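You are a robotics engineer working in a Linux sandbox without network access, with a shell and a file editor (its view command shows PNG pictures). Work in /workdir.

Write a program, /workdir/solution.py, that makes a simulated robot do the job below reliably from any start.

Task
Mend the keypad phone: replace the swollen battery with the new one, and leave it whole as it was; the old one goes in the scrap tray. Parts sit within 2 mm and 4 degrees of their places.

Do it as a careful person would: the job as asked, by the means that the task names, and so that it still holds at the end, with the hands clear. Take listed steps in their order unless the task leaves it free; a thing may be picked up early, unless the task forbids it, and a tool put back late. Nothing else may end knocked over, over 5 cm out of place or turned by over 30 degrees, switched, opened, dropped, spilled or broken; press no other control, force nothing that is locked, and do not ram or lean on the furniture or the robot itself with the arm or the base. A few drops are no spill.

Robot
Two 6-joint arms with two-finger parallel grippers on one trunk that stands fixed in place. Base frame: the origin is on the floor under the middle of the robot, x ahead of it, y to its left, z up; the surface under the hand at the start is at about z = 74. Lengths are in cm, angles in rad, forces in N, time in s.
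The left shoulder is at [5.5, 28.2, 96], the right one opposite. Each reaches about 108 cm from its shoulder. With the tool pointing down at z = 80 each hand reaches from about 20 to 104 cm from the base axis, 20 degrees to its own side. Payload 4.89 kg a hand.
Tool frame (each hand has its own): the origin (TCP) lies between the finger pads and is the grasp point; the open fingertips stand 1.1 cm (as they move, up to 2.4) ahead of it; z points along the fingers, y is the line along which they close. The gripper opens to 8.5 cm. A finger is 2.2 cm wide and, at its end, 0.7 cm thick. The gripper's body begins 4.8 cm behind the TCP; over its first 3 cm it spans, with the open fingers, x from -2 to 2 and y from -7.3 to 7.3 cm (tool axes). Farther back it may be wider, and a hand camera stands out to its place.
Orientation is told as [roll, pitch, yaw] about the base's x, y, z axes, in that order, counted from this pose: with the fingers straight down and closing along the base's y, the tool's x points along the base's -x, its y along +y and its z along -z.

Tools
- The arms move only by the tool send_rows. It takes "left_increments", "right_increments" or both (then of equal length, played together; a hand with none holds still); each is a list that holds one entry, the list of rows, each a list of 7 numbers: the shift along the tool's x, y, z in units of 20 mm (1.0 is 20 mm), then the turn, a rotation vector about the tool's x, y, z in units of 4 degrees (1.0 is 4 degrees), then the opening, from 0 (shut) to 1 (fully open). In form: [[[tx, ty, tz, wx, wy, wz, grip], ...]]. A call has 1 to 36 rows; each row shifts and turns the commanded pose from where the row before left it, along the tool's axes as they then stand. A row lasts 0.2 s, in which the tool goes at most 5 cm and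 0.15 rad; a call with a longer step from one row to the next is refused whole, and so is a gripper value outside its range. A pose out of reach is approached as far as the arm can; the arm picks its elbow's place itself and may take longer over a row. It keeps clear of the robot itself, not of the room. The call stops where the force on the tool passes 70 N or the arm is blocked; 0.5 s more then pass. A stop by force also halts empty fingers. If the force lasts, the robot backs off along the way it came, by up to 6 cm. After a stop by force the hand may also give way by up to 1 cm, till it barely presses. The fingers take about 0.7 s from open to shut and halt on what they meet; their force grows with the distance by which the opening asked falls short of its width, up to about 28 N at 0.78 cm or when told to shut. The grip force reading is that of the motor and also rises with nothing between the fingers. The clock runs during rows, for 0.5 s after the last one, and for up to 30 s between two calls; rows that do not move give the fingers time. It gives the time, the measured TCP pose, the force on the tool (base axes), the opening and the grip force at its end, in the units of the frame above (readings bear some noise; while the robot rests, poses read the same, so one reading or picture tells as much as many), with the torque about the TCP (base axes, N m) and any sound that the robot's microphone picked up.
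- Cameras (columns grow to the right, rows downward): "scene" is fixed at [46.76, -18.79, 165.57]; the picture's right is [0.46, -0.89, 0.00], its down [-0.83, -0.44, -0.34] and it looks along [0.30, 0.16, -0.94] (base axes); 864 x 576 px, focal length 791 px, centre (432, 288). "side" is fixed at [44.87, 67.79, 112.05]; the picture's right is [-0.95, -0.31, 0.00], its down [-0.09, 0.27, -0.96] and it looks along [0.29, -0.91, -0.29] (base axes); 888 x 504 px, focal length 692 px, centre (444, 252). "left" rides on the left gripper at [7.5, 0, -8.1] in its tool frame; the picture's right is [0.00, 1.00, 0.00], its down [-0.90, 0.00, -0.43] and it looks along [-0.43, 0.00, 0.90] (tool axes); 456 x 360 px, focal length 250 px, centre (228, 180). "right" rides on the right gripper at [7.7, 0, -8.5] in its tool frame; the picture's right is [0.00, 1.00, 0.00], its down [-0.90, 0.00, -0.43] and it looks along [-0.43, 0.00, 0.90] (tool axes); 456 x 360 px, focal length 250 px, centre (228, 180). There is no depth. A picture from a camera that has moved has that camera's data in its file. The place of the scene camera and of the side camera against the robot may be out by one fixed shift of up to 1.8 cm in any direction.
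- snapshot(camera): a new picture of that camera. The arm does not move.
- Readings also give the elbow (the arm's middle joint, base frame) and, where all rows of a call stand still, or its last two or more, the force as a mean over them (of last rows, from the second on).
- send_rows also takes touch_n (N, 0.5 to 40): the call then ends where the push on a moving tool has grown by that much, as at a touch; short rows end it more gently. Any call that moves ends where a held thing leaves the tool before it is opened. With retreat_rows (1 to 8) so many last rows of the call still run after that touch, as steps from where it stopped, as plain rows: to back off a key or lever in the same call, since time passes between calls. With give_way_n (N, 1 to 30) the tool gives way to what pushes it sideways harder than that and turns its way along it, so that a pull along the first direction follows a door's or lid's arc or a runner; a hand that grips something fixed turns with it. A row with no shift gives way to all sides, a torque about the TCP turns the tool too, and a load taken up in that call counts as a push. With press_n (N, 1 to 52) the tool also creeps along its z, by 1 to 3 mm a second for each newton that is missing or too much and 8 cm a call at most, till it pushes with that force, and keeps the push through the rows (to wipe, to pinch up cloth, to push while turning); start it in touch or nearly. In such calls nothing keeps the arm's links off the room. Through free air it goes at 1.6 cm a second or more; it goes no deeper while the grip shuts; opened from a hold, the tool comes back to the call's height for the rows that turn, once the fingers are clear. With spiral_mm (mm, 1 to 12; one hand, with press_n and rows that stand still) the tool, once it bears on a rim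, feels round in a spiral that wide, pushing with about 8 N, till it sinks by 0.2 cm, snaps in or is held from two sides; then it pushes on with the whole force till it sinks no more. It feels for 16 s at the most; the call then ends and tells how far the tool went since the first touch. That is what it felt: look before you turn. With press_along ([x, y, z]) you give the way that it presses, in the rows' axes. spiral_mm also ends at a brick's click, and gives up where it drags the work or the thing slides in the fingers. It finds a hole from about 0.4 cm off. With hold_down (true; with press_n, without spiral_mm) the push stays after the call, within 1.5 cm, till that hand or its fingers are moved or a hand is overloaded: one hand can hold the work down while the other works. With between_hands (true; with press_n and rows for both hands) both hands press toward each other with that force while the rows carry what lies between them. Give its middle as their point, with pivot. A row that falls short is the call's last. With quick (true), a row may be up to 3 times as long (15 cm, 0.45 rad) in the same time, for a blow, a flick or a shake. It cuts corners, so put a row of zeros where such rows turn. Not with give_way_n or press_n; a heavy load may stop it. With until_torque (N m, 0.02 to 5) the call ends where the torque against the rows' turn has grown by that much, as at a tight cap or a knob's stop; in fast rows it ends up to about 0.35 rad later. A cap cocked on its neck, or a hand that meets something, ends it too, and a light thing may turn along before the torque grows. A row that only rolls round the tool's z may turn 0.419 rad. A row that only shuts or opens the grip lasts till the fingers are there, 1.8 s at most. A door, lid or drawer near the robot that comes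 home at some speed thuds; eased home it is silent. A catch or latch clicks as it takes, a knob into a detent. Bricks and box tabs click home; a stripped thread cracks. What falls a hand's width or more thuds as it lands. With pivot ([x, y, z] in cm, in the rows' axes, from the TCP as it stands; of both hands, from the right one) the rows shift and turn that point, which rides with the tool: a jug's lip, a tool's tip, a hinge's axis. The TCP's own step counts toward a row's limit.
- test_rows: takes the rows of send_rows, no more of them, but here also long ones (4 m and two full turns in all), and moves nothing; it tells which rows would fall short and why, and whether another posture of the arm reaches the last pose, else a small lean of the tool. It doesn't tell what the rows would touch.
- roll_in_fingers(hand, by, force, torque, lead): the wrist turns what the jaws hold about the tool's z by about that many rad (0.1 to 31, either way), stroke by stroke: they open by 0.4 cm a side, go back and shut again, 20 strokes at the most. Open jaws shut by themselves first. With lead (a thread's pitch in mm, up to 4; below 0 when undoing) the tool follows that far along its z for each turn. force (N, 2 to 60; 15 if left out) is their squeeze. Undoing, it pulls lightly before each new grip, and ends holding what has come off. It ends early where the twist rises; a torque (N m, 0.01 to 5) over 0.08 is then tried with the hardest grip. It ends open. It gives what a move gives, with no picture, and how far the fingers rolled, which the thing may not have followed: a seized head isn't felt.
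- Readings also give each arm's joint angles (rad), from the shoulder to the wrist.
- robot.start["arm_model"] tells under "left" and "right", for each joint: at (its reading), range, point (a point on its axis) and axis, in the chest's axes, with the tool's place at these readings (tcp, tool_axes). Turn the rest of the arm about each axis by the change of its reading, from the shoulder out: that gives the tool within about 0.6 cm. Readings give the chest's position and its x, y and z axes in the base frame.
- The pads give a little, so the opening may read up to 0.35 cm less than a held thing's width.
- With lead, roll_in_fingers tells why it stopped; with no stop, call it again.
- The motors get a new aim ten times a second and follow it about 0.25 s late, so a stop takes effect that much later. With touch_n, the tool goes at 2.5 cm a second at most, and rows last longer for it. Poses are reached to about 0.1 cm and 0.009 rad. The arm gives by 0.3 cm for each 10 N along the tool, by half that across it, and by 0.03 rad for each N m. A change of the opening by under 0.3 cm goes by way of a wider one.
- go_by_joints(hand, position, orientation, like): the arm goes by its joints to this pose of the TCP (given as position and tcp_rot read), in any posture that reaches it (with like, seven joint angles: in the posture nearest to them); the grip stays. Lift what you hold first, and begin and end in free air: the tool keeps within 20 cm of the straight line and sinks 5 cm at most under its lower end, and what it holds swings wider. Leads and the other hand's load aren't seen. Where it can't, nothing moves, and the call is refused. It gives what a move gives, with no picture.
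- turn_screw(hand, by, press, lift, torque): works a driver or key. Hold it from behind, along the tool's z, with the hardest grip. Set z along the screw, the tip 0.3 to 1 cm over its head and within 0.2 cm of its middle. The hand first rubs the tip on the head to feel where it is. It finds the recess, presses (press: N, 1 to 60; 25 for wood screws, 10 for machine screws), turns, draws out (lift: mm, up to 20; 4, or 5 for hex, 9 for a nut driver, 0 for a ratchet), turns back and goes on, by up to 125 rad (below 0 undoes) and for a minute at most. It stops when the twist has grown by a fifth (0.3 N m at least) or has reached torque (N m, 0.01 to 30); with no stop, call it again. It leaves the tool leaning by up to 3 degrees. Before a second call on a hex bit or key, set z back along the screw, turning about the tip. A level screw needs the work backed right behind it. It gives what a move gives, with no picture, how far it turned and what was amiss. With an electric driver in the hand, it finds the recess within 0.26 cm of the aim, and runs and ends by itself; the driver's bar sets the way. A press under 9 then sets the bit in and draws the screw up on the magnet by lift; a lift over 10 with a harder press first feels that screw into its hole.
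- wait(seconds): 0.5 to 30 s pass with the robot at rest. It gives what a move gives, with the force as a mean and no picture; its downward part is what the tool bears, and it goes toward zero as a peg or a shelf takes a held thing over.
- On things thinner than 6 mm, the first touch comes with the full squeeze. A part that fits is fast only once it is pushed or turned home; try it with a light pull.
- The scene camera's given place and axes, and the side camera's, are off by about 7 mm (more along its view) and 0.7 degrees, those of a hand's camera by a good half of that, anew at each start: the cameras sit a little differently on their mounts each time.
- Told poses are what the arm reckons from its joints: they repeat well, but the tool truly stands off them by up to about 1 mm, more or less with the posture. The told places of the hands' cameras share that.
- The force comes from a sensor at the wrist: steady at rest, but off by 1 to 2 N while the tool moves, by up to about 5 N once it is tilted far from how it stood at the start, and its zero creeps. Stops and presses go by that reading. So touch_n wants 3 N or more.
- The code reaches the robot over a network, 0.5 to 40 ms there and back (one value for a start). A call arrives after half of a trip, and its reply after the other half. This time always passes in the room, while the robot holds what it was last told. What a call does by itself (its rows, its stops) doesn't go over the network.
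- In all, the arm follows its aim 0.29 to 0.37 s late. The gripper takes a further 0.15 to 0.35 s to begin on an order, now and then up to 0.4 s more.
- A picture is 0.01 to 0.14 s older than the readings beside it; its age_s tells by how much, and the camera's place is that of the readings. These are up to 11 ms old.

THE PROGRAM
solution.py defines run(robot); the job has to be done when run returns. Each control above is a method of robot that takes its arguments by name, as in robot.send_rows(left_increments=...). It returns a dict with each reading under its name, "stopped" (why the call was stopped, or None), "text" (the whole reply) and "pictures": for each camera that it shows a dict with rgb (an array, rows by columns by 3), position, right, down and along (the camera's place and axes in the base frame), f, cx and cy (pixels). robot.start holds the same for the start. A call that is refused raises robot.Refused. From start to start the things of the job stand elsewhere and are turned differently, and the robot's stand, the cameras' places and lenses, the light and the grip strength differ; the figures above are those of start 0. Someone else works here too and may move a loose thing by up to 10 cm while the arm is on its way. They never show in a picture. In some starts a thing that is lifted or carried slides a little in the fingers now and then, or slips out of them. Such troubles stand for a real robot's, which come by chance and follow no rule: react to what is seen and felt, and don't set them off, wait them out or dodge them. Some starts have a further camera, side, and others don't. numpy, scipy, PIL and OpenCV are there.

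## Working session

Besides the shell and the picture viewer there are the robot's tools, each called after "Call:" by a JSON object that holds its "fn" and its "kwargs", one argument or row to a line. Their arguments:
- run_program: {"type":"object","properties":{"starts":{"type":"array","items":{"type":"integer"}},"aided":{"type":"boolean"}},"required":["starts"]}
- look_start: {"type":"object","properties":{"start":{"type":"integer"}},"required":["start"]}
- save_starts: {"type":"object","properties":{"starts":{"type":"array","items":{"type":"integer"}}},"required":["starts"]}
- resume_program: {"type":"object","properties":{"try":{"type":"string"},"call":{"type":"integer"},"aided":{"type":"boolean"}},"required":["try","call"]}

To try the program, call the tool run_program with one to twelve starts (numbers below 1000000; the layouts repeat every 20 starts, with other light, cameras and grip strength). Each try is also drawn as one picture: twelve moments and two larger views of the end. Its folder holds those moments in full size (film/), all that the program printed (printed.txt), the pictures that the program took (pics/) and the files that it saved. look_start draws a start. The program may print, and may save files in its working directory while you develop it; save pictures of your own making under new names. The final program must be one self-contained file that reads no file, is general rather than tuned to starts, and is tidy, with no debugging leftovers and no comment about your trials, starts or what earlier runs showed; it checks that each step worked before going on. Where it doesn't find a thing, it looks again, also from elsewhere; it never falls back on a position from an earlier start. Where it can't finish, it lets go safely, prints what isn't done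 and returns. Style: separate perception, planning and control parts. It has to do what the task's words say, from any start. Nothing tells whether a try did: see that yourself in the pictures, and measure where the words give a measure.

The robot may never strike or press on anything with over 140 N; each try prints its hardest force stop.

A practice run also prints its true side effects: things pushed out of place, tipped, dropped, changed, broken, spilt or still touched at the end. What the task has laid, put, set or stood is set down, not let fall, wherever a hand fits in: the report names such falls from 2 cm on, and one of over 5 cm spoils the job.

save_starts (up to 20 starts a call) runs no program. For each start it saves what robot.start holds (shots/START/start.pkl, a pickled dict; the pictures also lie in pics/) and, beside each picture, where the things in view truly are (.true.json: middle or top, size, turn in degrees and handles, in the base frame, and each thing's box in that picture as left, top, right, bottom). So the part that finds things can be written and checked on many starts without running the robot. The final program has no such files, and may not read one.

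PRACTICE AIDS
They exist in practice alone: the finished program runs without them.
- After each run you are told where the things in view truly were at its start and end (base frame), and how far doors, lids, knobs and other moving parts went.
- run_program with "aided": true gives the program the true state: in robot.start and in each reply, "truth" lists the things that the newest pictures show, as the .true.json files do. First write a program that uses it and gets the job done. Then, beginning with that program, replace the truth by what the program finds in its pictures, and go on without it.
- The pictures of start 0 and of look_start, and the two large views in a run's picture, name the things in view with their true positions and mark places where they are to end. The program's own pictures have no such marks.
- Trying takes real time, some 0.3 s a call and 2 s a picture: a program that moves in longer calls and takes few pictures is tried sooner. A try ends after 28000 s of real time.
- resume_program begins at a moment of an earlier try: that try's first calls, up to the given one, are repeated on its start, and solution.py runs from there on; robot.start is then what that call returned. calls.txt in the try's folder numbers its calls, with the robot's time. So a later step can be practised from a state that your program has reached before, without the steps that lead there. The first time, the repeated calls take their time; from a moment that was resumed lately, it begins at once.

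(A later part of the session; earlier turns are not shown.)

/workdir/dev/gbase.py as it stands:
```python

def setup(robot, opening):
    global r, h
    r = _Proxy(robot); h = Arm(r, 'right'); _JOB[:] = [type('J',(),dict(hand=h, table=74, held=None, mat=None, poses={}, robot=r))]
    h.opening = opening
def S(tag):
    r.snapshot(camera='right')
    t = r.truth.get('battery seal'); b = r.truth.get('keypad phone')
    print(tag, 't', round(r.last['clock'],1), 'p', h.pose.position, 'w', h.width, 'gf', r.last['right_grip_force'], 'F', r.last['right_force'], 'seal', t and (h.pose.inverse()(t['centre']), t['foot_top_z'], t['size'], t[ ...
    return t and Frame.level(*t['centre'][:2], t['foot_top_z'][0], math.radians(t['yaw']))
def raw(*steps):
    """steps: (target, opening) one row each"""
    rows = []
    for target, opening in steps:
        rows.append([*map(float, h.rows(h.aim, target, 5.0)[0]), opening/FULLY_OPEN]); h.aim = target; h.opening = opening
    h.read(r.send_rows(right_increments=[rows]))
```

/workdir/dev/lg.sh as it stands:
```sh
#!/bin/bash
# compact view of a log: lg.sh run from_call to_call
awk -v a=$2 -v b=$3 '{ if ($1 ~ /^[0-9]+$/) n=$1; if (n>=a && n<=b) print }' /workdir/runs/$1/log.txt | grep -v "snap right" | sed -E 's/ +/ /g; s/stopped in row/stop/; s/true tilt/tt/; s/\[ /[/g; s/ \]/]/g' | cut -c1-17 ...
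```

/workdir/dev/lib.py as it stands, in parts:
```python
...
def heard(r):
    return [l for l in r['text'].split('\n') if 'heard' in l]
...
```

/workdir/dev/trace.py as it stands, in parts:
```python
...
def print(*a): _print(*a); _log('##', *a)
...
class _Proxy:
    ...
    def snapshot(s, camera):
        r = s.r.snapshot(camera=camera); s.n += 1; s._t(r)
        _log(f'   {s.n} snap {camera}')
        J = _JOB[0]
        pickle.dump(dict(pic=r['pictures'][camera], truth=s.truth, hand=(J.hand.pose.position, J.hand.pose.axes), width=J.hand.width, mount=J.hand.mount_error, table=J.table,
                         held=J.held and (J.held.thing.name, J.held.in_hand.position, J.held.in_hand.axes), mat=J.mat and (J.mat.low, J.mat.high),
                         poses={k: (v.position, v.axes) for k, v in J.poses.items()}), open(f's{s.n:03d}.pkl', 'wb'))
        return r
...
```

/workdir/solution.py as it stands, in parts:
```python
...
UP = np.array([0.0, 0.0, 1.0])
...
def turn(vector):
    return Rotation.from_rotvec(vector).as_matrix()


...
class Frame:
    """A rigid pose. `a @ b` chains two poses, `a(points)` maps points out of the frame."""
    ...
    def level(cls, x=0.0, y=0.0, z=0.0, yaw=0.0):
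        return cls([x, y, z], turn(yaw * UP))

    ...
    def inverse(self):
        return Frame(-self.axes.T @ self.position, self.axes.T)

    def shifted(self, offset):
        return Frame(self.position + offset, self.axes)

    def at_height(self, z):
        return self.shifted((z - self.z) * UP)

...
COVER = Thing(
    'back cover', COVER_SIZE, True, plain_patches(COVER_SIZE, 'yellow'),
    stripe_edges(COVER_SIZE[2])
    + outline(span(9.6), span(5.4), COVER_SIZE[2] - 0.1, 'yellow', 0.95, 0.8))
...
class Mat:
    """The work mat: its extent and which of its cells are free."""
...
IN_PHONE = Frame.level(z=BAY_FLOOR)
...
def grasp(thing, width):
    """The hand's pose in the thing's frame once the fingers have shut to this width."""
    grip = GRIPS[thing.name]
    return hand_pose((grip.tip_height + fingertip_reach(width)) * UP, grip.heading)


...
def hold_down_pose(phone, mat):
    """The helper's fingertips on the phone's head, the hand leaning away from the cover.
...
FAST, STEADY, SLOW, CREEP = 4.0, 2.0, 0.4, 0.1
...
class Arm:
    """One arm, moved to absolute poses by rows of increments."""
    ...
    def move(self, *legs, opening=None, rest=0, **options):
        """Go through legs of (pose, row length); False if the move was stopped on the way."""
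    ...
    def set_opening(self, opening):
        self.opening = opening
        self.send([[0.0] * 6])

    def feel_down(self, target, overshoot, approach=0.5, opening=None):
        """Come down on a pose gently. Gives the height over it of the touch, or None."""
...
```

Call:
{"fn": "run_program", "kwargs": {
  "starts": [11,13,14,16,17,18],
  "aided": true
}}

```text
start 11: the program ran to its end; ended at 244 s after 138 calls; force stops 0; side effects: none; picture: runs/056_start11/film.png
truly, at the start (base frame, cm): keypad phone middle [59.4, 13.0, 75.0], turned -78.0 degrees; new battery middle [72.8, 23.9, 75.6], turned -78.0 degrees; yellow back cover middle [59.7, 11.6, 75.5], turned -78.0 degrees; scrap top [67.5, -7.0, 74.4], turned -90.0 degrees; tool housing middle [70.5, 40.0, 79.0], turned -90.0 degrees; nose piece middle [51.2, 40.0, 75.6], turned -90.0 degrees; knurled chuck nut middle [64.0, 43.5, 75.3], turned -90.0 degrees; grey parts board middle [61.0, 43.5, 75.4], turned -90.0 degrees; winding rod middle [70.6, 46.9, 79.2], turned -90.0 degrees; chuck body middle [57.5, 47.0, 75.4], turned -90.0 degrees; ball bearing middle [51.2, 47.0, 75.5], turned -90.0 degrees; scrap tray middle [67.5, -7.0, 75.2], turned -90.0 degrees; battery board middle [72.8, 23.9, 74.6], turned -78.0 degrees; leaflet middle [88.4, 58.5, 87.3], turned -90.0 degrees
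truly, at the end (base frame, cm): keypad phone middle [59.3, 12.9, 75.0], turned -78.0 degrees; new battery middle [59.5, 11.6, 75.3], turned -78.0 degrees; yellow back cover middle [59.6, 11.6, 75.5], turned -78.0 degrees; scrap top [67.5, -7.0, 74.4], turned -90.0 degrees; battery board middle [72.8, 23.9, 74.6], turned -78.0 degrees; ball bearing middle [51.2, 47.0, 75.5], turned -90.0 degrees; scrap tray middle [67.5, -7.0, 75.2], turned -90.0 degrees; nose piece middle [51.2, 40.0, 75.6], turned -90.0 degrees; chuck body middle [57.5, 47.0, 75.4], turned -90.0 degrees; grey parts board middle [61.0, 43.5, 75.4], turned -90.0 degrees; knurled chuck nut middle [64.0, 43.5, 75.3], turned -90.0 degrees; tool housing middle [70.5, 40.0, 79.0], turned -90.0 degrees; winding rod middle [70.6, 46.9, 79.2], turned -90.0 degrees; leaflet middle [93.8, 7.5, 87.3], turned -102.0 degrees; grey parts board middle [61.0, 73.5, 74.6], turned -90.0 degrees; gearbox middle [70.5, 70.0, 76.6], turned -90.0 degrees
The phone has its new battery and is closed; the old one is in the scrap tray.

start 13: the program ran to its end; ended at 210 s after 122 calls; force stops 0; side effects: none; picture: runs/056_start13/film.png
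truly, at the start (base frame, cm): keypad phone middle [76.0, -0.6, 75.0], turned -98.0 degrees; new battery middle [65.1, 16.3, 75.6], turned -117.0 degrees; yellow back cover middle [75.8, -1.9, 75.5], turned -98.0 degrees; scrap top [77.5, -17.0, 74.4], turned -90.0 degrees; nose piece middle [61.2, 30.0, 75.6], turned -90.0 degrees; ball bearing middle [61.2, 37.0, 75.5], turned -90.0 degrees; collet middle [67.5, 30.0, 75.1], turned -90.0 degrees; chuck body middle [67.5, 37.0, 75.4], turned -90.0 degrees; grey parts board middle [71.0, 33.5, 75.4], turned -90.0 degrees; knurled chuck nut middle [74.0, 33.5, 75.3], turned -90.0 degrees; tool housing middle [80.5, 30.0, 79.0], turned -90.0 degrees; battery board middle [65.1, 16.3, 74.6], turned -117.0 degrees; winding rod middle [80.6, 36.9, 79.2], turned -90.0 degrees; scrap tray middle [77.5, -17.0, 75.2], turned -90.0 degrees; leaflet middle [97.3, -6.9, 87.3], turned -85.0 degrees
truly, at the end (base frame, cm): keypad phone middle [76.0, -0.9, 75.0], turned -98.0 degrees; new battery middle [75.9, -2.3, 75.3], turned -98.0 degrees; yellow back cover middle [75.8, -2.3, 75.5], turned -98.0 degrees; swollen battery middle [77.5, -17.0, 74.7], turned 90.0 degrees; scrap top [77.5, -17.0, 74.4], turned -90.0 degrees; leaflet middle [97.3, -6.9, 87.3], turned -85.0 degrees; scrap tray middle [77.5, -17.0, 75.2], turned -90.0 degrees; battery board middle [65.1, 16.3, 74.6], turned -117.0 degrees; ball bearing middle [61.2, 37.0, 75.5], turned -90.0 degrees; tool housing middle [80.5, 30.0, 79.0], turned -90.0 degrees; nose piece middle [61.2, 30.0, 75.6], turned -90.0 degrees; chuck body middle [67.5, 37.0, 75.4], turned -90.0 degrees; collet middle [67.5, 30.0, 75.1], turned -90.0 degrees; grey parts board middle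 [71.0, 63.5, 74.6], turned -90.0 degrees; knurled chuck nut middle [74.0, 33.5, 75.3], turned -90.0 degrees; grey parts board middle [71.0, 33.5, 75.4], turned -90.0 degrees
The phone has its new battery and is closed; the old one is in the scrap tray.

start 14: the program ran to its end; ended at 205 s after 118 calls; force stops 0; side effects: none; picture: runs/056_start14/film.png
truly, at the start (base frame, cm): keypad phone middle [77.4, 2.9, 75.0], turned -126.0 degrees; new battery middle [69.5, 20.7, 75.6], turned -103.0 degrees; yellow back cover middle [76.5, 1.7, 75.5], turned -126.0 degrees; scrap top [77.5, -12.0, 74.4], turned -90.0 degrees; tool housing middle [80.5, 35.0, 79.0], turned -90.0 degrees; winding rod middle [80.6, 41.9, 79.2], turned -90.0 degrees; collet middle [67.5, 35.0, 75.1], turned -90.0 degrees; nose piece middle [61.2, 35.0, 75.6], turned -90.0 degrees; knurled chuck nut middle [74.0, 38.5, 75.3], turned -90.0 degrees; chuck body middle [67.5, 42.0, 75.4], turned -90.0 degrees; ball bearing middle [61.2, 42.0, 75.5], turned -90.0 degrees; grey parts board middle [71.0, 38.5, 75.4], turned -90.0 degrees; battery board middle [69.5, 20.7, 74.6], turned -103.0 degrees; scrap tray middle [77.5, -12.0, 75.2], turned -90.0 degrees; leaflet middle [98.4, 53.5, 87.3], turned -90.0 degrees; gearbox middle [80.5, 65.0, 76.6], turned -90.0 degrees
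truly, at the end (base frame, cm): keypad phone middle [77.4, 2.6, 75.0], turned -126.0 degrees; new battery middle [76.6, 1.4, 75.3], turned -126.0 degrees; yellow back cover middle [76.6, 1.4, 75.5], turned -126.0 degrees; swollen battery middle [77.6, -12.1, 74.7], turned 90.0 degrees; scrap top [77.5, -12.0, 74.4], turned -90.0 degrees; scrap tray middle [77.5, -12.0, 75.2], turned -90.0 degrees; leaflet middle [99.4, 1.8, 87.3], turned -83.0 degrees; battery board middle [69.5, 20.7, 74.6], turned -103.0 degrees; ball bearing middle [61.2, 42.0, 75.5], turned -90.0 degrees; nose piece middle [61.2, 35.0, 75.6], turned -90.0 degrees; chuck body middle [67.5, 42.0, 75.4], turned -90.0 degrees; tool housing middle [80.5, 35.0, 79.0], turned -90.0 degrees; collet middle [67.5, 35.0, 75.1], turned -90.0 degrees; grey parts board middle [71.0, 38.5, 75.4], turned -90.0 degrees; grey parts board middle [71.0, 68.5, 74.6], turned -90.0 degrees; knurled chuck nut middle [74.0, 38.5, 75.3], turned -90.0 degrees
The phone has its new battery and is closed; the old one is in the scrap tray.

start 16: the program ran to its end; ended at 700 s after 374 calls; force stops 0; side effects: none; picture: runs/056_start16/film.png
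truly, at the start (base frame, cm): keypad phone middle [66.4, 3.3, 75.0], turned -104.0 degrees; new battery middle [78.6, 12.5, 75.6], turned -58.0 degrees; yellow back cover middle [66.0, 2.0, 75.5], turned -104.0 degrees; scrap top [77.5, -22.0, 74.4], turned -90.0 degrees; tool housing middle [80.5, 25.0, 79.0], turned -90.0 degrees; winding rod middle [80.6, 31.9, 79.2], turned -90.0 degrees; knurled chuck nut middle [74.0, 28.5, 75.3], turned -90.0 degrees; chuck body middle [67.5, 32.0, 75.4], turned -90.0 degrees; nose piece middle [61.2, 25.0, 75.6], turned -90.0 degrees; grey parts board middle [71.0, 28.5, 75.4], turned -90.0 degrees; ball bearing middle [61.2, 32.0, 75.5], turned -90.0 degrees; battery board middle [78.6, 12.5, 74.6], turned -58.0 degrees; leaflet middle [98.4, 43.5, 87.3], turned -90.0 degrees; gearbox middle [80.5, 55.0, 76.6], turned -90.0 degrees; scrap tray middle [77.5, -22.0, 75.2], turned -90.0 degrees; grey parts board middle [71.0, 58.5, 74.6], turned -90.0 degrees
truly, at the end (base frame, cm): keypad phone middle [67.0, 10.0, 75.0], turned -103.0 degrees; new battery middle [66.6, 8.7, 75.3], turned -104.0 degrees; battery seal middle [66.6, 8.7, 75.4], turned -103.0 degrees; yellow back cover middle [66.6, 8.7, 75.5], turned -104.0 degrees; scrap top [77.5, -22.0, 74.4], turned -90.0 degrees; battery board middle [78.6, 12.5, 74.6], turned -58.0 degrees; collet middle [67.5, 25.0, 75.1], turned -90.0 degrees; nose piece middle [61.2, 25.0, 75.6], turned -90.0 degrees; tool housing middle [80.5, 25.0, 79.0], turned -90.0 degrees; knurled chuck nut middle [74.0, 28.5, 75.3], turned -90.0 degrees; grey parts board middle [71.0, 28.5, 75.4], turned -90.0 degrees; chuck body middle [67.5, 32.0, 75.4], turned -90.0 degrees; ball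 bearing middle [61.2, 32.0, 75.5], turned -90.0 degrees; winding rod middle [80.6, 31.9, 79.2], turned -90.0 degrees; scrap tray middle [77.5, -22.0, 75.2], turned -90.0 degrees; grey parts board middle [71.0, 58.5, 74.6], turned -90.0 degrees
Stopped at fitting the back cover: it failed too often.
Not done: fitting the back cover.

start 17: the program ran to its end; ended at 258 s after 169 calls; force stops 0; side effects: none; picture: runs/056_start17/film.png
truly, at the start (base frame, cm): keypad phone middle [47.5, 14.7, 75.0], turned -91.0 degrees; new battery middle [61.1, 14.9, 75.6], turned -119.0 degrees; yellow back cover middle [47.4, 13.3, 75.5], turned -91.0 degrees; scrap top [62.5, -17.0, 74.4], turned -90.0 degrees; winding rod middle [65.6, 36.9, 79.2], turned -90.0 degrees; chuck body middle [52.5, 37.0, 75.4], turned -90.0 degrees; tool housing middle [65.5, 30.0, 79.0], turned -90.0 degrees; ball bearing middle [46.2, 37.0, 75.5], turned -90.0 degrees; knurled chuck nut middle [59.0, 33.5, 75.3], turned -90.0 degrees; scrap tray middle [62.5, -17.0, 75.2], turned -90.0 degrees; grey parts board middle [56.0, 33.5, 75.4], turned -90.0 degrees; nose piece middle [46.2, 30.0, 75.6], turned -90.0 degrees; leaflet middle [85.8, -6.5, 87.3], turned -76.0 degrees; gearbox middle [65.5, 60.0, 76.6], turned -90.0 degrees; leaflet middle [83.4, 48.5, 87.3], turned -90.0 degrees; grey parts board middle [56.0, 63.5, 74.6], turned -90.0 degrees
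truly, at the end (base frame, cm): keypad phone middle [40.5, 19.7, 75.0], turned -90.0 degrees; new battery middle [40.5, 18.3, 75.3], turned -90.0 degrees; yellow back cover middle [40.5, 18.3, 75.5], turned -90.0 degrees; swollen battery middle [62.5, -17.1, 74.7], turned 90.0 degrees; scrap top [62.5, -17.0, 74.4], turned -90.0 degrees; scrap tray middle [62.5, -17.0, 75.2], turned -90.0 degrees; leaflet middle [85.8, -6.5, 87.3], turned -76.0 degrees; ball bearing middle [46.2, 37.0, 75.5], turned -90.0 degrees; chuck body middle [52.5, 37.0, 75.4], turned -90.0 degrees; grey parts board middle [56.0, 63.5, 74.6], turned -90.0 degrees; battery board middle [61.1, 14.9, 74.6], turned -119.0 degrees; winding rod middle [65.6, 36.9, 79.2], turned -90.0 degrees; nose piece middle [46.2, 30.0, 75.6], turned -90.0 degrees; gearbox middle [65.5, 60.0, 76.6], turned -90.0 degrees; grey parts board middle [56.0, 33.5, 75.4], turned -90.0 degrees; knurled chuck nut middle [59.0, 33.5, 75.3], turned -90.0 degrees
Stopped at fitting the back cover: the phone is nowhere to be seen.
Not done: fitting the back cover.

start 18: the program ran to its end; ended at 264 s after 142 calls; force stops 0; side effects: none; picture: runs/056_start18/film.png
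truly, at the start (base frame, cm): keypad phone middle [67.7, 1.6, 75.0], turned -109.0 degrees; new battery middle [64.9, 16.6, 75.6], turned -92.0 degrees; yellow back cover middle [67.2, 0.2, 75.5], turned -109.0 degrees; scrap top [72.5, -17.0, 74.4], turned -90.0 degrees; tool housing middle [75.5, 30.0, 79.0], turned -90.0 degrees; winding rod middle [75.6, 36.9, 79.2], turned -90.0 degrees; knurled chuck nut middle [69.0, 33.5, 75.3], turned -90.0 degrees; collet middle [62.5, 30.0, 75.1], turned -90.0 degrees; chuck body middle [62.5, 37.0, 75.4], turned -90.0 degrees; grey parts board middle [66.0, 33.5, 75.4], turned -90.0 degrees; nose piece middle [56.2, 30.0, 75.6], turned -90.0 degrees; ball bearing middle [56.2, 37.0, 75.5], turned -90.0 degrees; scrap tray middle [72.5, -17.0, 75.2], turned -90.0 degrees; battery board middle [64.9, 16.6, 74.6], turned -92.0 degrees; leaflet middle [93.4, 48.5, 87.3], turned -90.0 degrees; gearbox middle [75.5, 60.0, 76.6], turned -90.0 degrees
truly, at the end (base frame, cm): keypad phone middle [67.5, 1.2, 75.0], turned -110.0 degrees; new battery middle [65.0, 16.6, 75.6], turned -90.0 degrees; yellow back cover middle [67.0, -0.1, 75.5], turned -110.0 degrees; scrap top [72.5, -17.0, 74.4], turned -90.0 degrees; battery board middle [64.9, 16.6, 74.6], turned -92.0 degrees; scrap tray middle [72.5, -17.0, 75.2], turned -90.0 degrees; leaflet middle [96.0, -7.4, 87.3], turned -82.0 degrees; ball bearing middle [56.2, 37.0, 75.5], turned -90.0 degrees; tool housing middle [75.5, 30.0, 79.0], turned -90.0 degrees; chuck body middle [62.5, 37.0, 75.4], turned -90.0 degrees; collet middle [62.5, 30.0, 75.1], turned -90.0 degrees; nose piece middle [56.2, 30.0, 75.6], turned -90.0 degrees; grey parts board middle [66.0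, 63.5, 74.6], turned -90.0 degrees; knurled chuck nut middle [69.0, 33.5, 75.3], turned -90.0 degrees; grey parts board middle [66.0, 33.5, 75.4], turned -90.0 degrees; winding rod middle [75.6, 36.9, 79.2], turned -90.0 degrees
Trying again: the phone has been moved.
Stopped at taking the back cover off: it failed too often.
Not done: taking the back cover off; loosening the seal; taking the seal off the old battery; putting the old battery in the scrap tray; fitting the new battery; fitting the seal; fitting the back cover.
```

```bash
cd /workdir; python3 dev/sm.py 056 | sed 's/ | stopped//g'; echo S18; dev/lg.sh 056_start18 15 52 | cut -c1-150
```

```text
056_start11 COV <pop> 0.03 COV LOO <pop> FREE across FREE liftoff FREE SCRAP 0.20 SCRAP NB fetch layout 0.03 NB -0.03 NB SE 0.61 SE press <snap> SE BC <snap> 0.01 BC
056_start13 COV <pop> 0.02 COV LOO <pop> FREE across FREE liftoff FREE SCRAP -0.01 SCRAP NB 0.11 NB SE 0.56 SE press <snap> SE BC 0.18 <snap> 0.00 BC
056_start14 COV <pop> 0.01 COV LOO <pop> FREE across FREE liftoff FREE SCRAP 0.01 SCRAP NB 0.14 NB SE 0.65 SE press <snap> SE BC <snap> 0.02 BC
056_start16 COV <pop> 0.17 COV LOO <pop> FREE across FREE liftoff FREE SCRAP 0.18 SCRAP NB fetch layout 0.00 NB 0.05 NB SE 0.63 SE press <snap> SE BC <snap> 0.01 BC <pop> 0.12 <snap> 0.02 BC <pop> 0.13 0.15 0.14 0.40 <snap> 0.06 BC <pop> 0.14 0.16 0.30 <snap> 0.10 BC <pop> 0.15 <snap> -0.02 BC <pop> 0.17 0.13 0.16 0.17 <snap> 0.10 BC <pop> 0.17 <snap> 0.00 BC <pop> 0.18 0.17 0.19 <snap> 0.02 BC <pop> <snap> 0.01 BC <pop> 0.14 <snap> 0.01 [@373 Stopped at fitting the back cover: it failed too often.] [@373 Not done: fitting the back cover.]
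056_start17 COV <pop> 0.01 COV LOO <pop> FREE across FREE liftoff FREE SCRAP 0.04 SCRAP NB 0.09 NB SE 0.56 SE press <snap> SE BC <snap> 0.06 BC search search [@168 Stopped at fitting the back cover: the phone is nowhere to be seen.] [@168 Not done: fitting the back cover.]
056_start18 COV 2.11 COV 1.10 COV 1.05 COV 1.08 COV 2.04 COV [@75 the phone has been moved.] COV 2.36 COV 2.11 COV 2.04 COV 2.13 [@141 Stopped at taking the back cover off: it failed too often.] [@141 Not done: taking the back cover off; loosening the seal; taking the seal off the old battery; putting the old battery in the scrap tray; fitting the new battery; fitting the seal; fitting the back cover.]
S18
 15 [26.0] r n=11 p=[67.1 0.2 80.98] F=[0.2 0.5 0.6] w=8.52 gf=0.1 
 find phone: [67.26 0.3 74.] yaw -109.5 tilt 0.0 ERR [-0.03 0.01 -0.] -0.5 tt 0 q=[1.0]
take_from_clips back cover
 17 [29.8] l n=15 p=[71.27 11.77 87.5] F=[0.5 -0.3 1.9] w=0.32 gf=0.1 
 18 [31.5] l n=5 p=[69.66 7.23 79.44] F=[0.8 -0.6 1.7] w=0.32 gf=0.1 
 find phone: [67.26 0.3 74.] yaw -109.5 tilt 0.0 ERR [-0.03 0.01 -0.] -0.5 tt 0 q=[0.98]
 20 [34.2] l n=15 touch_n p=[69.72 7.26 78.72] F=[0.1 0. 2.2] w=0.32 gf=0.1 stop 10 TOUCH
 21 [35.6] l n=4 p=[69.74 7.29 78.69] F=[-1.6 -0.5 10.] w=0.0 gf=9.8 
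take back cover
 22 [38.5] r n=11 touch_n p=[67.22 0.3 77.3] F=[-0.1 0.4 0.7] w=7.04 gf=0.0 
 23 [40.6] r n=1 p=[67.24 0.29 77.32] F=[1. 0.1 0.] w=5.4 gf=19.8 
 24 [43.3] r n=10 p=[67.23 0.35 78.48] F=[2.4 2.1 -6.2] w=5.4 gf=20.2 
 25 [45.1] l n=6 p=[71.32 11.87 87.09] F=[0.8 -0.8 1.7] w=1.0 gf=0.0 
 26 [48.8] l n=15 p=[44.85 51.75 102.04] F=[-0.4 -0.4 -0.1] w=1.0 gf=0.1 
lower
 27 [51.1] r n=8 p=[56.97 4.24 79.38] F=[0.6 0.2 -1.5] w=5.4 gf=20.0 
 28 [52.6] r n=17 touch_n p=[57.02 4.23 78.43] F=[-0.5 0. -1.2] w=5.4 gf=19.6 stop 5 TOUCH
 -> lower 2.1099728906948627 
 29 [53.9] r n=1 p=[57.02 4.23 78.43] F=[-0.1 -0.2 0.2] w=7.04 gf=0.0 
 30 [55.0] r n=2 p=[56.96 4.24 81.] F=[0.1 0.3 -0.5] w=7.04 gf=0.0 
take_cover_off
 31 [56.4] r n=2 p=[56.96 4.24 81.01] F=[-0.1 -0.1 -0.3] w=8.52 gf=0.1 
 find back cover: [56.96 4. 74.98] yaw -109.3 tilt 0.8 ERR [-0.11 0.02 -0.02] -0.3 tt 0 q=[0.35, 0.3, 0.32, 0.35, 0.31, 0.33, 1.0]
take back cover
 33 [59.9] r n=12 touch_n p=[56.94 4.02 76.68] F=[-0.5 0.2 0.5] w=7.04 gf=0.1 
 34 [62.0] r n=1 p=[56.94 4.01 76.68] F=[0.2 -0.2 1.7] w=5.4 gf=19.5 
lower
 35 [64.9] r n=11 p=[58. -10.71 78.62] F=[0. 1. -1.5] w=5.4 gf=19.9 
 36 [66.9] r n=17 touch_n p=[58.03 -10.72 76.79] F=[0. 0.1 -1.1] w=5.4 gf=19.5 stop 7 TOUCH
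 -> lower 1.0997933589717093 
 37 [68.4] r n=1 p=[58.03 -10.71 76.8] F=[0.5 0.2 0.] w=7.04 gf=0.1 
 38 [69.6] r n=3 p=[58.01 -10.69 81.03] F=[0.2 0.1 -0.2] w=7.04 gf=0.0 
take_cover_off
 39 [71.3] r n=2 p=[58.05 -10.75 80.98] F=[-0.3 0.4 -0.2] w=8.52 gf=0.1 
 find back cover: [57.97 -10.77 75.03] yaw -109.3 tilt 0.6 ERR [-0.02 -0.04 0.03] -0.3 tt 0 q=[0.22, 0.27, 0.29, 0.32, 0.34, 0.29, 0.78, 1.0, 0.42, 0.
take back cover
 41 [74.8] r n=12 touch_n p=[57.95 -10.79 76.71] F=[-0.1 0.5 0.3] w=7.04 gf=0.2 
 42 [76.8] r n=1 p=[57.95 -10.79 76.72] F=[-0.8 -0.4 0.6] w=5.4 gf=19.6 
lower
 43 [80.9] r n=17 p=[54.08 15.26 78.67] F=[-0.1 0. -1.2] w=5.4 gf=19.8 
 44 [82.9] r n=17 touch_n p=[54.07 15.27 76.73] F=[0.1 0.6 0.1] w=5.4 gf=20.2 stop 8 TOUCH
 -> lower 1.045355036073417 
 45 [84.2] r n=1 p=[54.07 15.26 76.73] F=[-0.2 -0.1 0.8] w=7.04 gf=0.0 
 46 [85.5] r n=3 p=[54.09 15.29 81.08] F=[0. 0.5 -0.5] w=7.04 gf=0.2 
take_cover_off
 47 [87.2] r n=2 p=[54.08 15.31 81.] F=[0.2 0.9 -0.3] w=8.52 gf=0.1 
 find back cover: [54.1 15.28 75.03] yaw -84.4 tilt 0.7 ERR [-0.08 0. 0.03] -0.4 tt 0 q=[0.3, 0.34, 0.29, 0.16, 0.35, 0.25, 1.0]
take back cover
 49 [90.6] r n=12 touch_n p=[54.14 15.21 76.75] F=[0.6 0.3 1.] w=7.04 gf=0.1 
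 50 [92.7] r n=1 p=[54.12 15.19 76.76] F=[0.2 -0.7 1.2] w=5.4 gf=19.7 
lower
 51 [96.0] r n=13 p=[66.93 0.1 78.68] F=[0.1 0.9 -1.3] w=5.4 gf=20.1 
 52 [98.1] r n=17 touch_n p=[67.02 0.24 76.81] F=[0.3 0.2 -1.] w=5.4 gf=19.3 stop 8 TOUCH
 -> lower 1.079889055435757 
```

```bash
cd /workdir && grep -n "^fit back" runs/056_start16/log.txt | head -3; awk '/^fit back/{c++} c>=1 && c<=2' runs/056_start16/log.txt | grep -v snap\ right | sed -E 's/ +/ /g' | cut -c1-210 | head -24; echo S17; awk '/^fit back/{c++} c>=1' runs/056_start17/log.txt | grep -v snap\ right | sed -E 's/ +/ /g' | cut -c1-190 | head -34
```

```text
218:fit back cover
236:fit back cover
273:fit back cover
fit back cover
 130 [235.3] r n=6 p=[77.22 -3.03 80.92] F=[-0.4 0.3 0.1] w=8.53 gf=0.1 
 find back cover: [77.09 -2.9 73.99] yaw -103.5 tilt 0.0 ERR [-0.12 0.06 -0.01] +0.5 true tilt 0 q=[1.0]
take back cover
 132 [238.7] r n=13 touch_n p=[77.09 -2.9 76.3 ] F=[-0.5 0.1 0.8] w=7.01 gf=0.1 
 133 [240.9] r n=1 p=[77.09 -2.9 76.3 ] F=[-0.8 -0.4 0.7] w=5.39 gf=25.3 
insert back cover
 134 [244.3] r n=14 p=[67.78 13.73 79.2 ] F=[-0.2 -0.4 0.3] w=5.39 gf=25.8 
 held[-0.01 0.09 0. ] back cover: [67.87 13.72 76.88] yaw -103.6 tilt 0.1 ERR [-0.04 0.06 -0.02] +0.4 true tilt 0 q=[1.0]
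 find phone: [66.81 9.47 73.99] yaw -103.7 tilt 0.0 ERR [-0.04 0.04 -0.01] +0.3 true tilt 0 q=[1.0]
lower
 136 [246.0] r n=4 p=[66.76 9.53 79.27] F=[-0.2 -0.3 0.3] w=5.39 gf=25.6 
 137 [250.0] r n=20 touch_n p=[66.72 9.48 77.31] F=[ 0. -0.2 -0.4] w=5.39 gf=25.0 heard: snap | stopped in row 17 TOUCH
 -> lower 0.009999540591294931 
 138 [251.5] r n=1 p=[66.73 9.49 77.33] F=[-0.7 -0.4 0.6] w=7.04 gf=0.0 
 139 [252.6] r n=2 p=[66.71 9.46 81. ] F=[-0.5 0. -0.3] w=7.04 gf=0.1 
fit back cover
 140 [254.4] r n=2 p=[66.82 9.49 81.02] F=[-0.2 0.2 0.2] w=8.53 gf=0.0 
 find back cover: [66.76 9.45 74.99] yaw -103.5 tilt 0.0 ERR [-0.06 0.05 -0.01] +0.5 true tilt 0 q=[1.0]
 find phone: None (true [67.0, 10.8, 75.0] -104.0 t0) q=[0.45, 0.45, 0.43, 0.45, 0.42, 0.45, 0.45, 0.43, 0.45, 0.42, 0.81]
take_from_clips back cover
 142 [258.4] l n=15 p=[69.72 21.34 87.47] F=[-0.7 -1.5 0. ] w=0.19 gf=0.0 
 143 [260.1] l n=5 p=[68.55 16.71 79.4 ] F=[-0.6 -2. -0.1] w=0.19 gf=0.0 
 find phone: [66.77 9.46 73.99] yaw -103.5 tilt 0.0 ERR [-0.05 0.1 -0.01] +0.5 true tilt 0 q=[0.97]
S17
fit back cover
 106 [179.8] r n=5 p=[47.76 -0.97 81.1 ] F=[ 0. 0.2 -0.5] w=8.52 gf=0.1 
 find back cover: [47.81 -1.13 74.02] yaw -90.4 tilt 0.0 ERR [ 0.03 -0.09 0.02] -0.4 true tilt 0 q=[1.0]
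take back cover
 108 [183.1] r n=13 touch_n p=[47.83 -1.14 76.22] F=[ 0.2 -0.2 -0.1] w=7.04 gf=0.0 
 109 [185.1] r n=1 p=[47.82 -1.15 76.23] F=[ 0. -0.1 -0.1] w=5.4 gf=43.5 
insert back cover
 110 [188.5] r n=14 p=[47.38 17.49 79.07] F=[ 0. 0.1 -0.3] w=5.4 gf=43.2 
 held[ 0.05 -0.01 0. ] back cover: [47.38 17.46 76.86] yaw -90.9 tilt 0.2 ERR [ 0.04 -0.02 0.06] +0.1 true tilt 0 q=[1.0]
 find phone: [47.37 13.15 74.02] yaw -91.0 tilt 0.0 ERR [ 0.05 -0. 0.02] +0.0 true tilt 0 q=[1.0]
lower
 112 [190.1] r n=4 p=[47.41 13.19 79.13] F=[ 0.2 0.4 -0.4] w=5.4 gf=43.0 
 113 [194.0] r n=20 touch_n p=[47.38 13.19 77.29] F=[-0.1 0.2 -1.6] w=5.4 gf=43.2 heard: snap | stopped in row 17 TOUCH
 -> lower 0.06005685656499793 
 114 [195.7] r n=1 p=[47.39 13.18 77.3 ] F=[ 0.2 0.2 -0.3] w=7.0 gf=0.0 
 115 [196.7] r n=2 p=[47.4 13.17 81.02] F=[ 0. 0.3 -0.9] w=7.0 gf=0.1 
fit back cover
 116 [198.3] r n=2 p=[47.39 13.17 81.02] F=[-0.3 0.3 -0.5] w=8.48 gf=0.0 
 find back cover: [47.34 13.2 75.02] yaw -90.8 tilt 0.0 ERR [-0. -0.06 0.02] +0.2 true tilt 0 q=[1.0]
 find phone: [47.45 14.04 74.02] yaw -89.9 tilt 0.0 ERR [-0.84 0.06 0.02] +1.1 true tilt 0 q=[0.85, 0.85, 0.85, 0.85, 0.85, 0.0, 0.0, 0.0, 0.0, 0.0, 0.85]
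take back cover
 118 [201.4] r n=11 touch_n p=[47.39 13.2 77.37] F=[-0.1 0.6 0.1] w=7.0 gf=0.0 
 119 [203.2] r n=1 p=[47.39 13.2 77.4 ] F=[-0.4 -0.3 2.5] w=5.4 gf=43.4 
insert back cover
 120 [205.0] r n=6 p=[47.41 18.37 79.31] F=[-0.1 -0.3 -1.8] w=5.4 gf=43.5 
 held[-0.04 -0.02 0. ] back cover: [47.38 18.4 76.93] yaw -89.7 tilt 0.2 ERR [ 0. -0.02 0.03] +0.3 true tilt 0 q=[1.0]
 find phone: None (true [47.4, 19.8, 76.9] -90.0 t0) q=[0.0, 0.0, 0.0, 0.0, 0.0, 0.0]
search phone
 122 [206.3] r n=2 p=[47.49 18.29 79.28] F=[-0.4 -0.1 -1.6] w=5.4 gf=43.3 
 held[ 0.01 -0.03 0. ] back cover: [47.43 18.3 76.9 ] yaw -89.8 tilt 0.2 ERR [-0. -0.07 -0. ] +0.2 true tilt 0 q=[0.99]
 find phone: None (true [47.5, 19.7, 76.9] -90.0 t0) q=[0.0, 0.3, 0.0, 0.3, 0.3, 0.34]
 124 [208.2] r n=5 p=[54.45 18.25 79.31] F=[-0.1 0.3 -1.6] w=5.4 gf=42.7 
 held[0.02 0.04 0. ] back cover: [54.43 18.24 76.93] yaw -89.8 tilt 0.2 ERR [ 0.06 -0.07 0.03] +0.2 true tilt 0 q=[1.0]
 find phone: None (true [54.5, 19.7, 76.9] -90.0 t0) q=[0.0, 0.0, 0.0, 0.0, 0.0, 0.0]
```

```bash
cd /workdir && cat > dev/g3.py <<'EOF'
def trial(L, dx, pre, gx, peel):
    h.move((h.aim.at_height(81), STEADY), opening=7.0)
    r.snapshot(camera='right'); t = r.truth['keypad phone']
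    ph = Frame.level(*t['centre'][:2], 74.0, math.radians(-109.3)) @ Frame.level(1.4)
    m = Mat.__new__(Mat); m.high = np.array([200,0,0.])
    hold = hold_down_pose(ph, m).shifted(dx*ph.axes[:,0])
    L.move((hold.shifted(0.7*UP), STEADY), opening=0.3); L.feel_down(hold, 0.7, 0.7); L.move((L.aim.shifted(-pre*UP), CREEP))
    g = ph @ IN_PHONE @ Frame.level(gx) @ grasp(COVER, 5.4)
    h.move((g.at_height(81), STEADY), (g, SLOW)); h.set_opening(0.0)
    out = [f"dx {dx} pre {pre} gx {gx} peel {peel}: L{r.last['left_force'][2]:.0f}"]
    pivot = ph @ Frame.level(4.8, 0, 1.0)
    for k in range(1, 9):
        tgt = pivot @ Frame([0,0,0], turn([0, peel*k/8, 0])) @ pivot.inverse() @ g
        h.move((tgt.at_height(g.z+0.25*k), 0.13))
        out.append(f"{r.last['right_force'][2]:.1f}/{np.array(r.last['right_ft_torque'])@ph.axes[:,1]:.2f}/L{r.last['left_force'][2]:.0f}")
        if 'pop' in h.heard: out.append('POP'); break
    h.move((g.shifted(0.3*UP), SLOW)); h.feel_down(g, 0.3); out.append(h.heard[:12]); h.set_opening(7.0)
    L.move((L.aim.shifted(1.2*UP), SLOW))
    print(' '.join(out))
def run(robot):
    setup(robot, 8.5)
    L = Arm(r, 'left'); L.opening = 0.3
    for a in ((0, 0.4, 0, 0), (0, 0.9, 0, 0), (0.3, 0.4, 0, 0), (0, 0.4, 0, 0.2), (0, 0.4, -1.2, 0), (0.3, 0.7, -1.0, 0.15)): trial(L, *a)
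EOF
cat src/*.py dev/trace.py dev/gbase.py dev/g3.py > solution.py
```

```text
(no output)
```

Call:
{"fn": "resume_program", "kwargs": {
  "try": "056_start18",
  "call": 18,
  "aided": true
}}

```text
start 18: the program ran to its end; ended at 171 s after 93 calls; force stops 0; side effects: none; picture: runs/057_start18/film.png
truly, at the start (base frame, cm): keypad phone middle [67.7, 1.6, 75.0], turned -109.0 degrees; new battery middle [64.9, 16.6, 75.6], turned -92.0 degrees; yellow back cover middle [67.2, 0.2, 75.5], turned -109.0 degrees; scrap top [72.5, -17.0, 74.4], turned -90.0 degrees; tool housing middle [75.5, 30.0, 79.0], turned -90.0 degrees; winding rod middle [75.6, 36.9, 79.2], turned -90.0 degrees; knurled chuck nut middle [69.0, 33.5, 75.3], turned -90.0 degrees; collet middle [62.5, 30.0, 75.1], turned -90.0 degrees; chuck body middle [62.5, 37.0, 75.4], turned -90.0 degrees; grey parts board middle [66.0, 33.5, 75.4], turned -90.0 degrees; nose piece middle [56.2, 30.0, 75.6], turned -90.0 degrees; ball bearing middle [56.2, 37.0, 75.5], turned -90.0 degrees; scrap tray middle [72.5, -17.0, 75.2], turned -90.0 degrees; battery board middle [64.9, 16.6, 74.6], turned -92.0 degrees; leaflet middle [93.4, 48.5, 87.3], turned -90.0 degrees; gearbox middle [75.5, 60.0, 76.6], turned -90.0 degrees
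truly, at the end (base frame, cm): keypad phone middle [67.6, 1.3, 75.0], turned -110.0 degrees; new battery middle [64.9, 16.6, 75.6], turned -92.0 degrees; yellow back cover middle [67.2, 0.0, 75.7], turned -109.0 degrees; scrap top [72.5, -17.0, 74.4], turned -90.0 degrees; battery board middle [64.9, 16.6, 74.6], turned -92.0 degrees; scrap tray middle [72.5, -17.0, 75.2], turned -90.0 degrees; tool housing middle [75.5, 30.0, 79.0], turned -90.0 degrees; collet middle [62.5, 30.0, 75.1], turned -90.0 degrees; nose piece middle [56.2, 30.0, 75.6], turned -90.0 degrees; knurled chuck nut middle [69.0, 33.5, 75.3], turned -90.0 degrees; grey parts board middle [66.0, 33.5, 75.4], turned -90.0 degrees; leaflet middle [96.0, -7.4, 87.3], turned -82.0 degrees; winding rod middle [75.6, 36.9, 79.2], turned -90.0 degrees; chuck body middle [62.5, 37.0, 75.4], turned -90.0 degrees; ball bearing middle [56.2, 37.0, 75.5], turned -90.0 degrees
dx 0 pre 0.4 gx 0 peel 0: L10 -4.2/-0.17/L11 -5.8/-0.28/L11 -5.8/-0.24/L10 -6.3/-0.24/L10 -6.1/-0.28/L10 -6.1/-0.33/L11 -6.3/-0.35/L10 -5.7/-0.22/L10 
dx 0 pre 0.9 gx 0 peel 0: L22 -2.5/-0.03/L22 -5.8/-0.20/L22 -0.5/-0.05/L22 POP heard: snap
dx 0.3 pre 0.4 gx 0 peel 0: L11 -2.9/-0.21/L12 -5.2/-0.32/L12 -0.8/-0.02/L10 POP 
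dx 0 pre 0.4 gx 0 peel 0.2: L11 0.2/-0.05/L12 -0.4/-0.04/L11 -0.3/0.02/L11 -0.2/-0.07/L11 -0.2/0.07/L12 -0.5/0.03/L12 0.0/0.03/L12 -0.1/-0.00/L12 heard: snap
dx 0 pre 0.4 gx -1.2 peel 0: L12 -2.0/-0.04/L12 -6.5/-0.22/L11 -0.7/-0.03/L11 POP heard: snap
dx 0.3 pre 0.7 gx -1.0 peel 0.15: L18 -4.2/-0.32/L18 -1.8/-0.03/L18 POP
```

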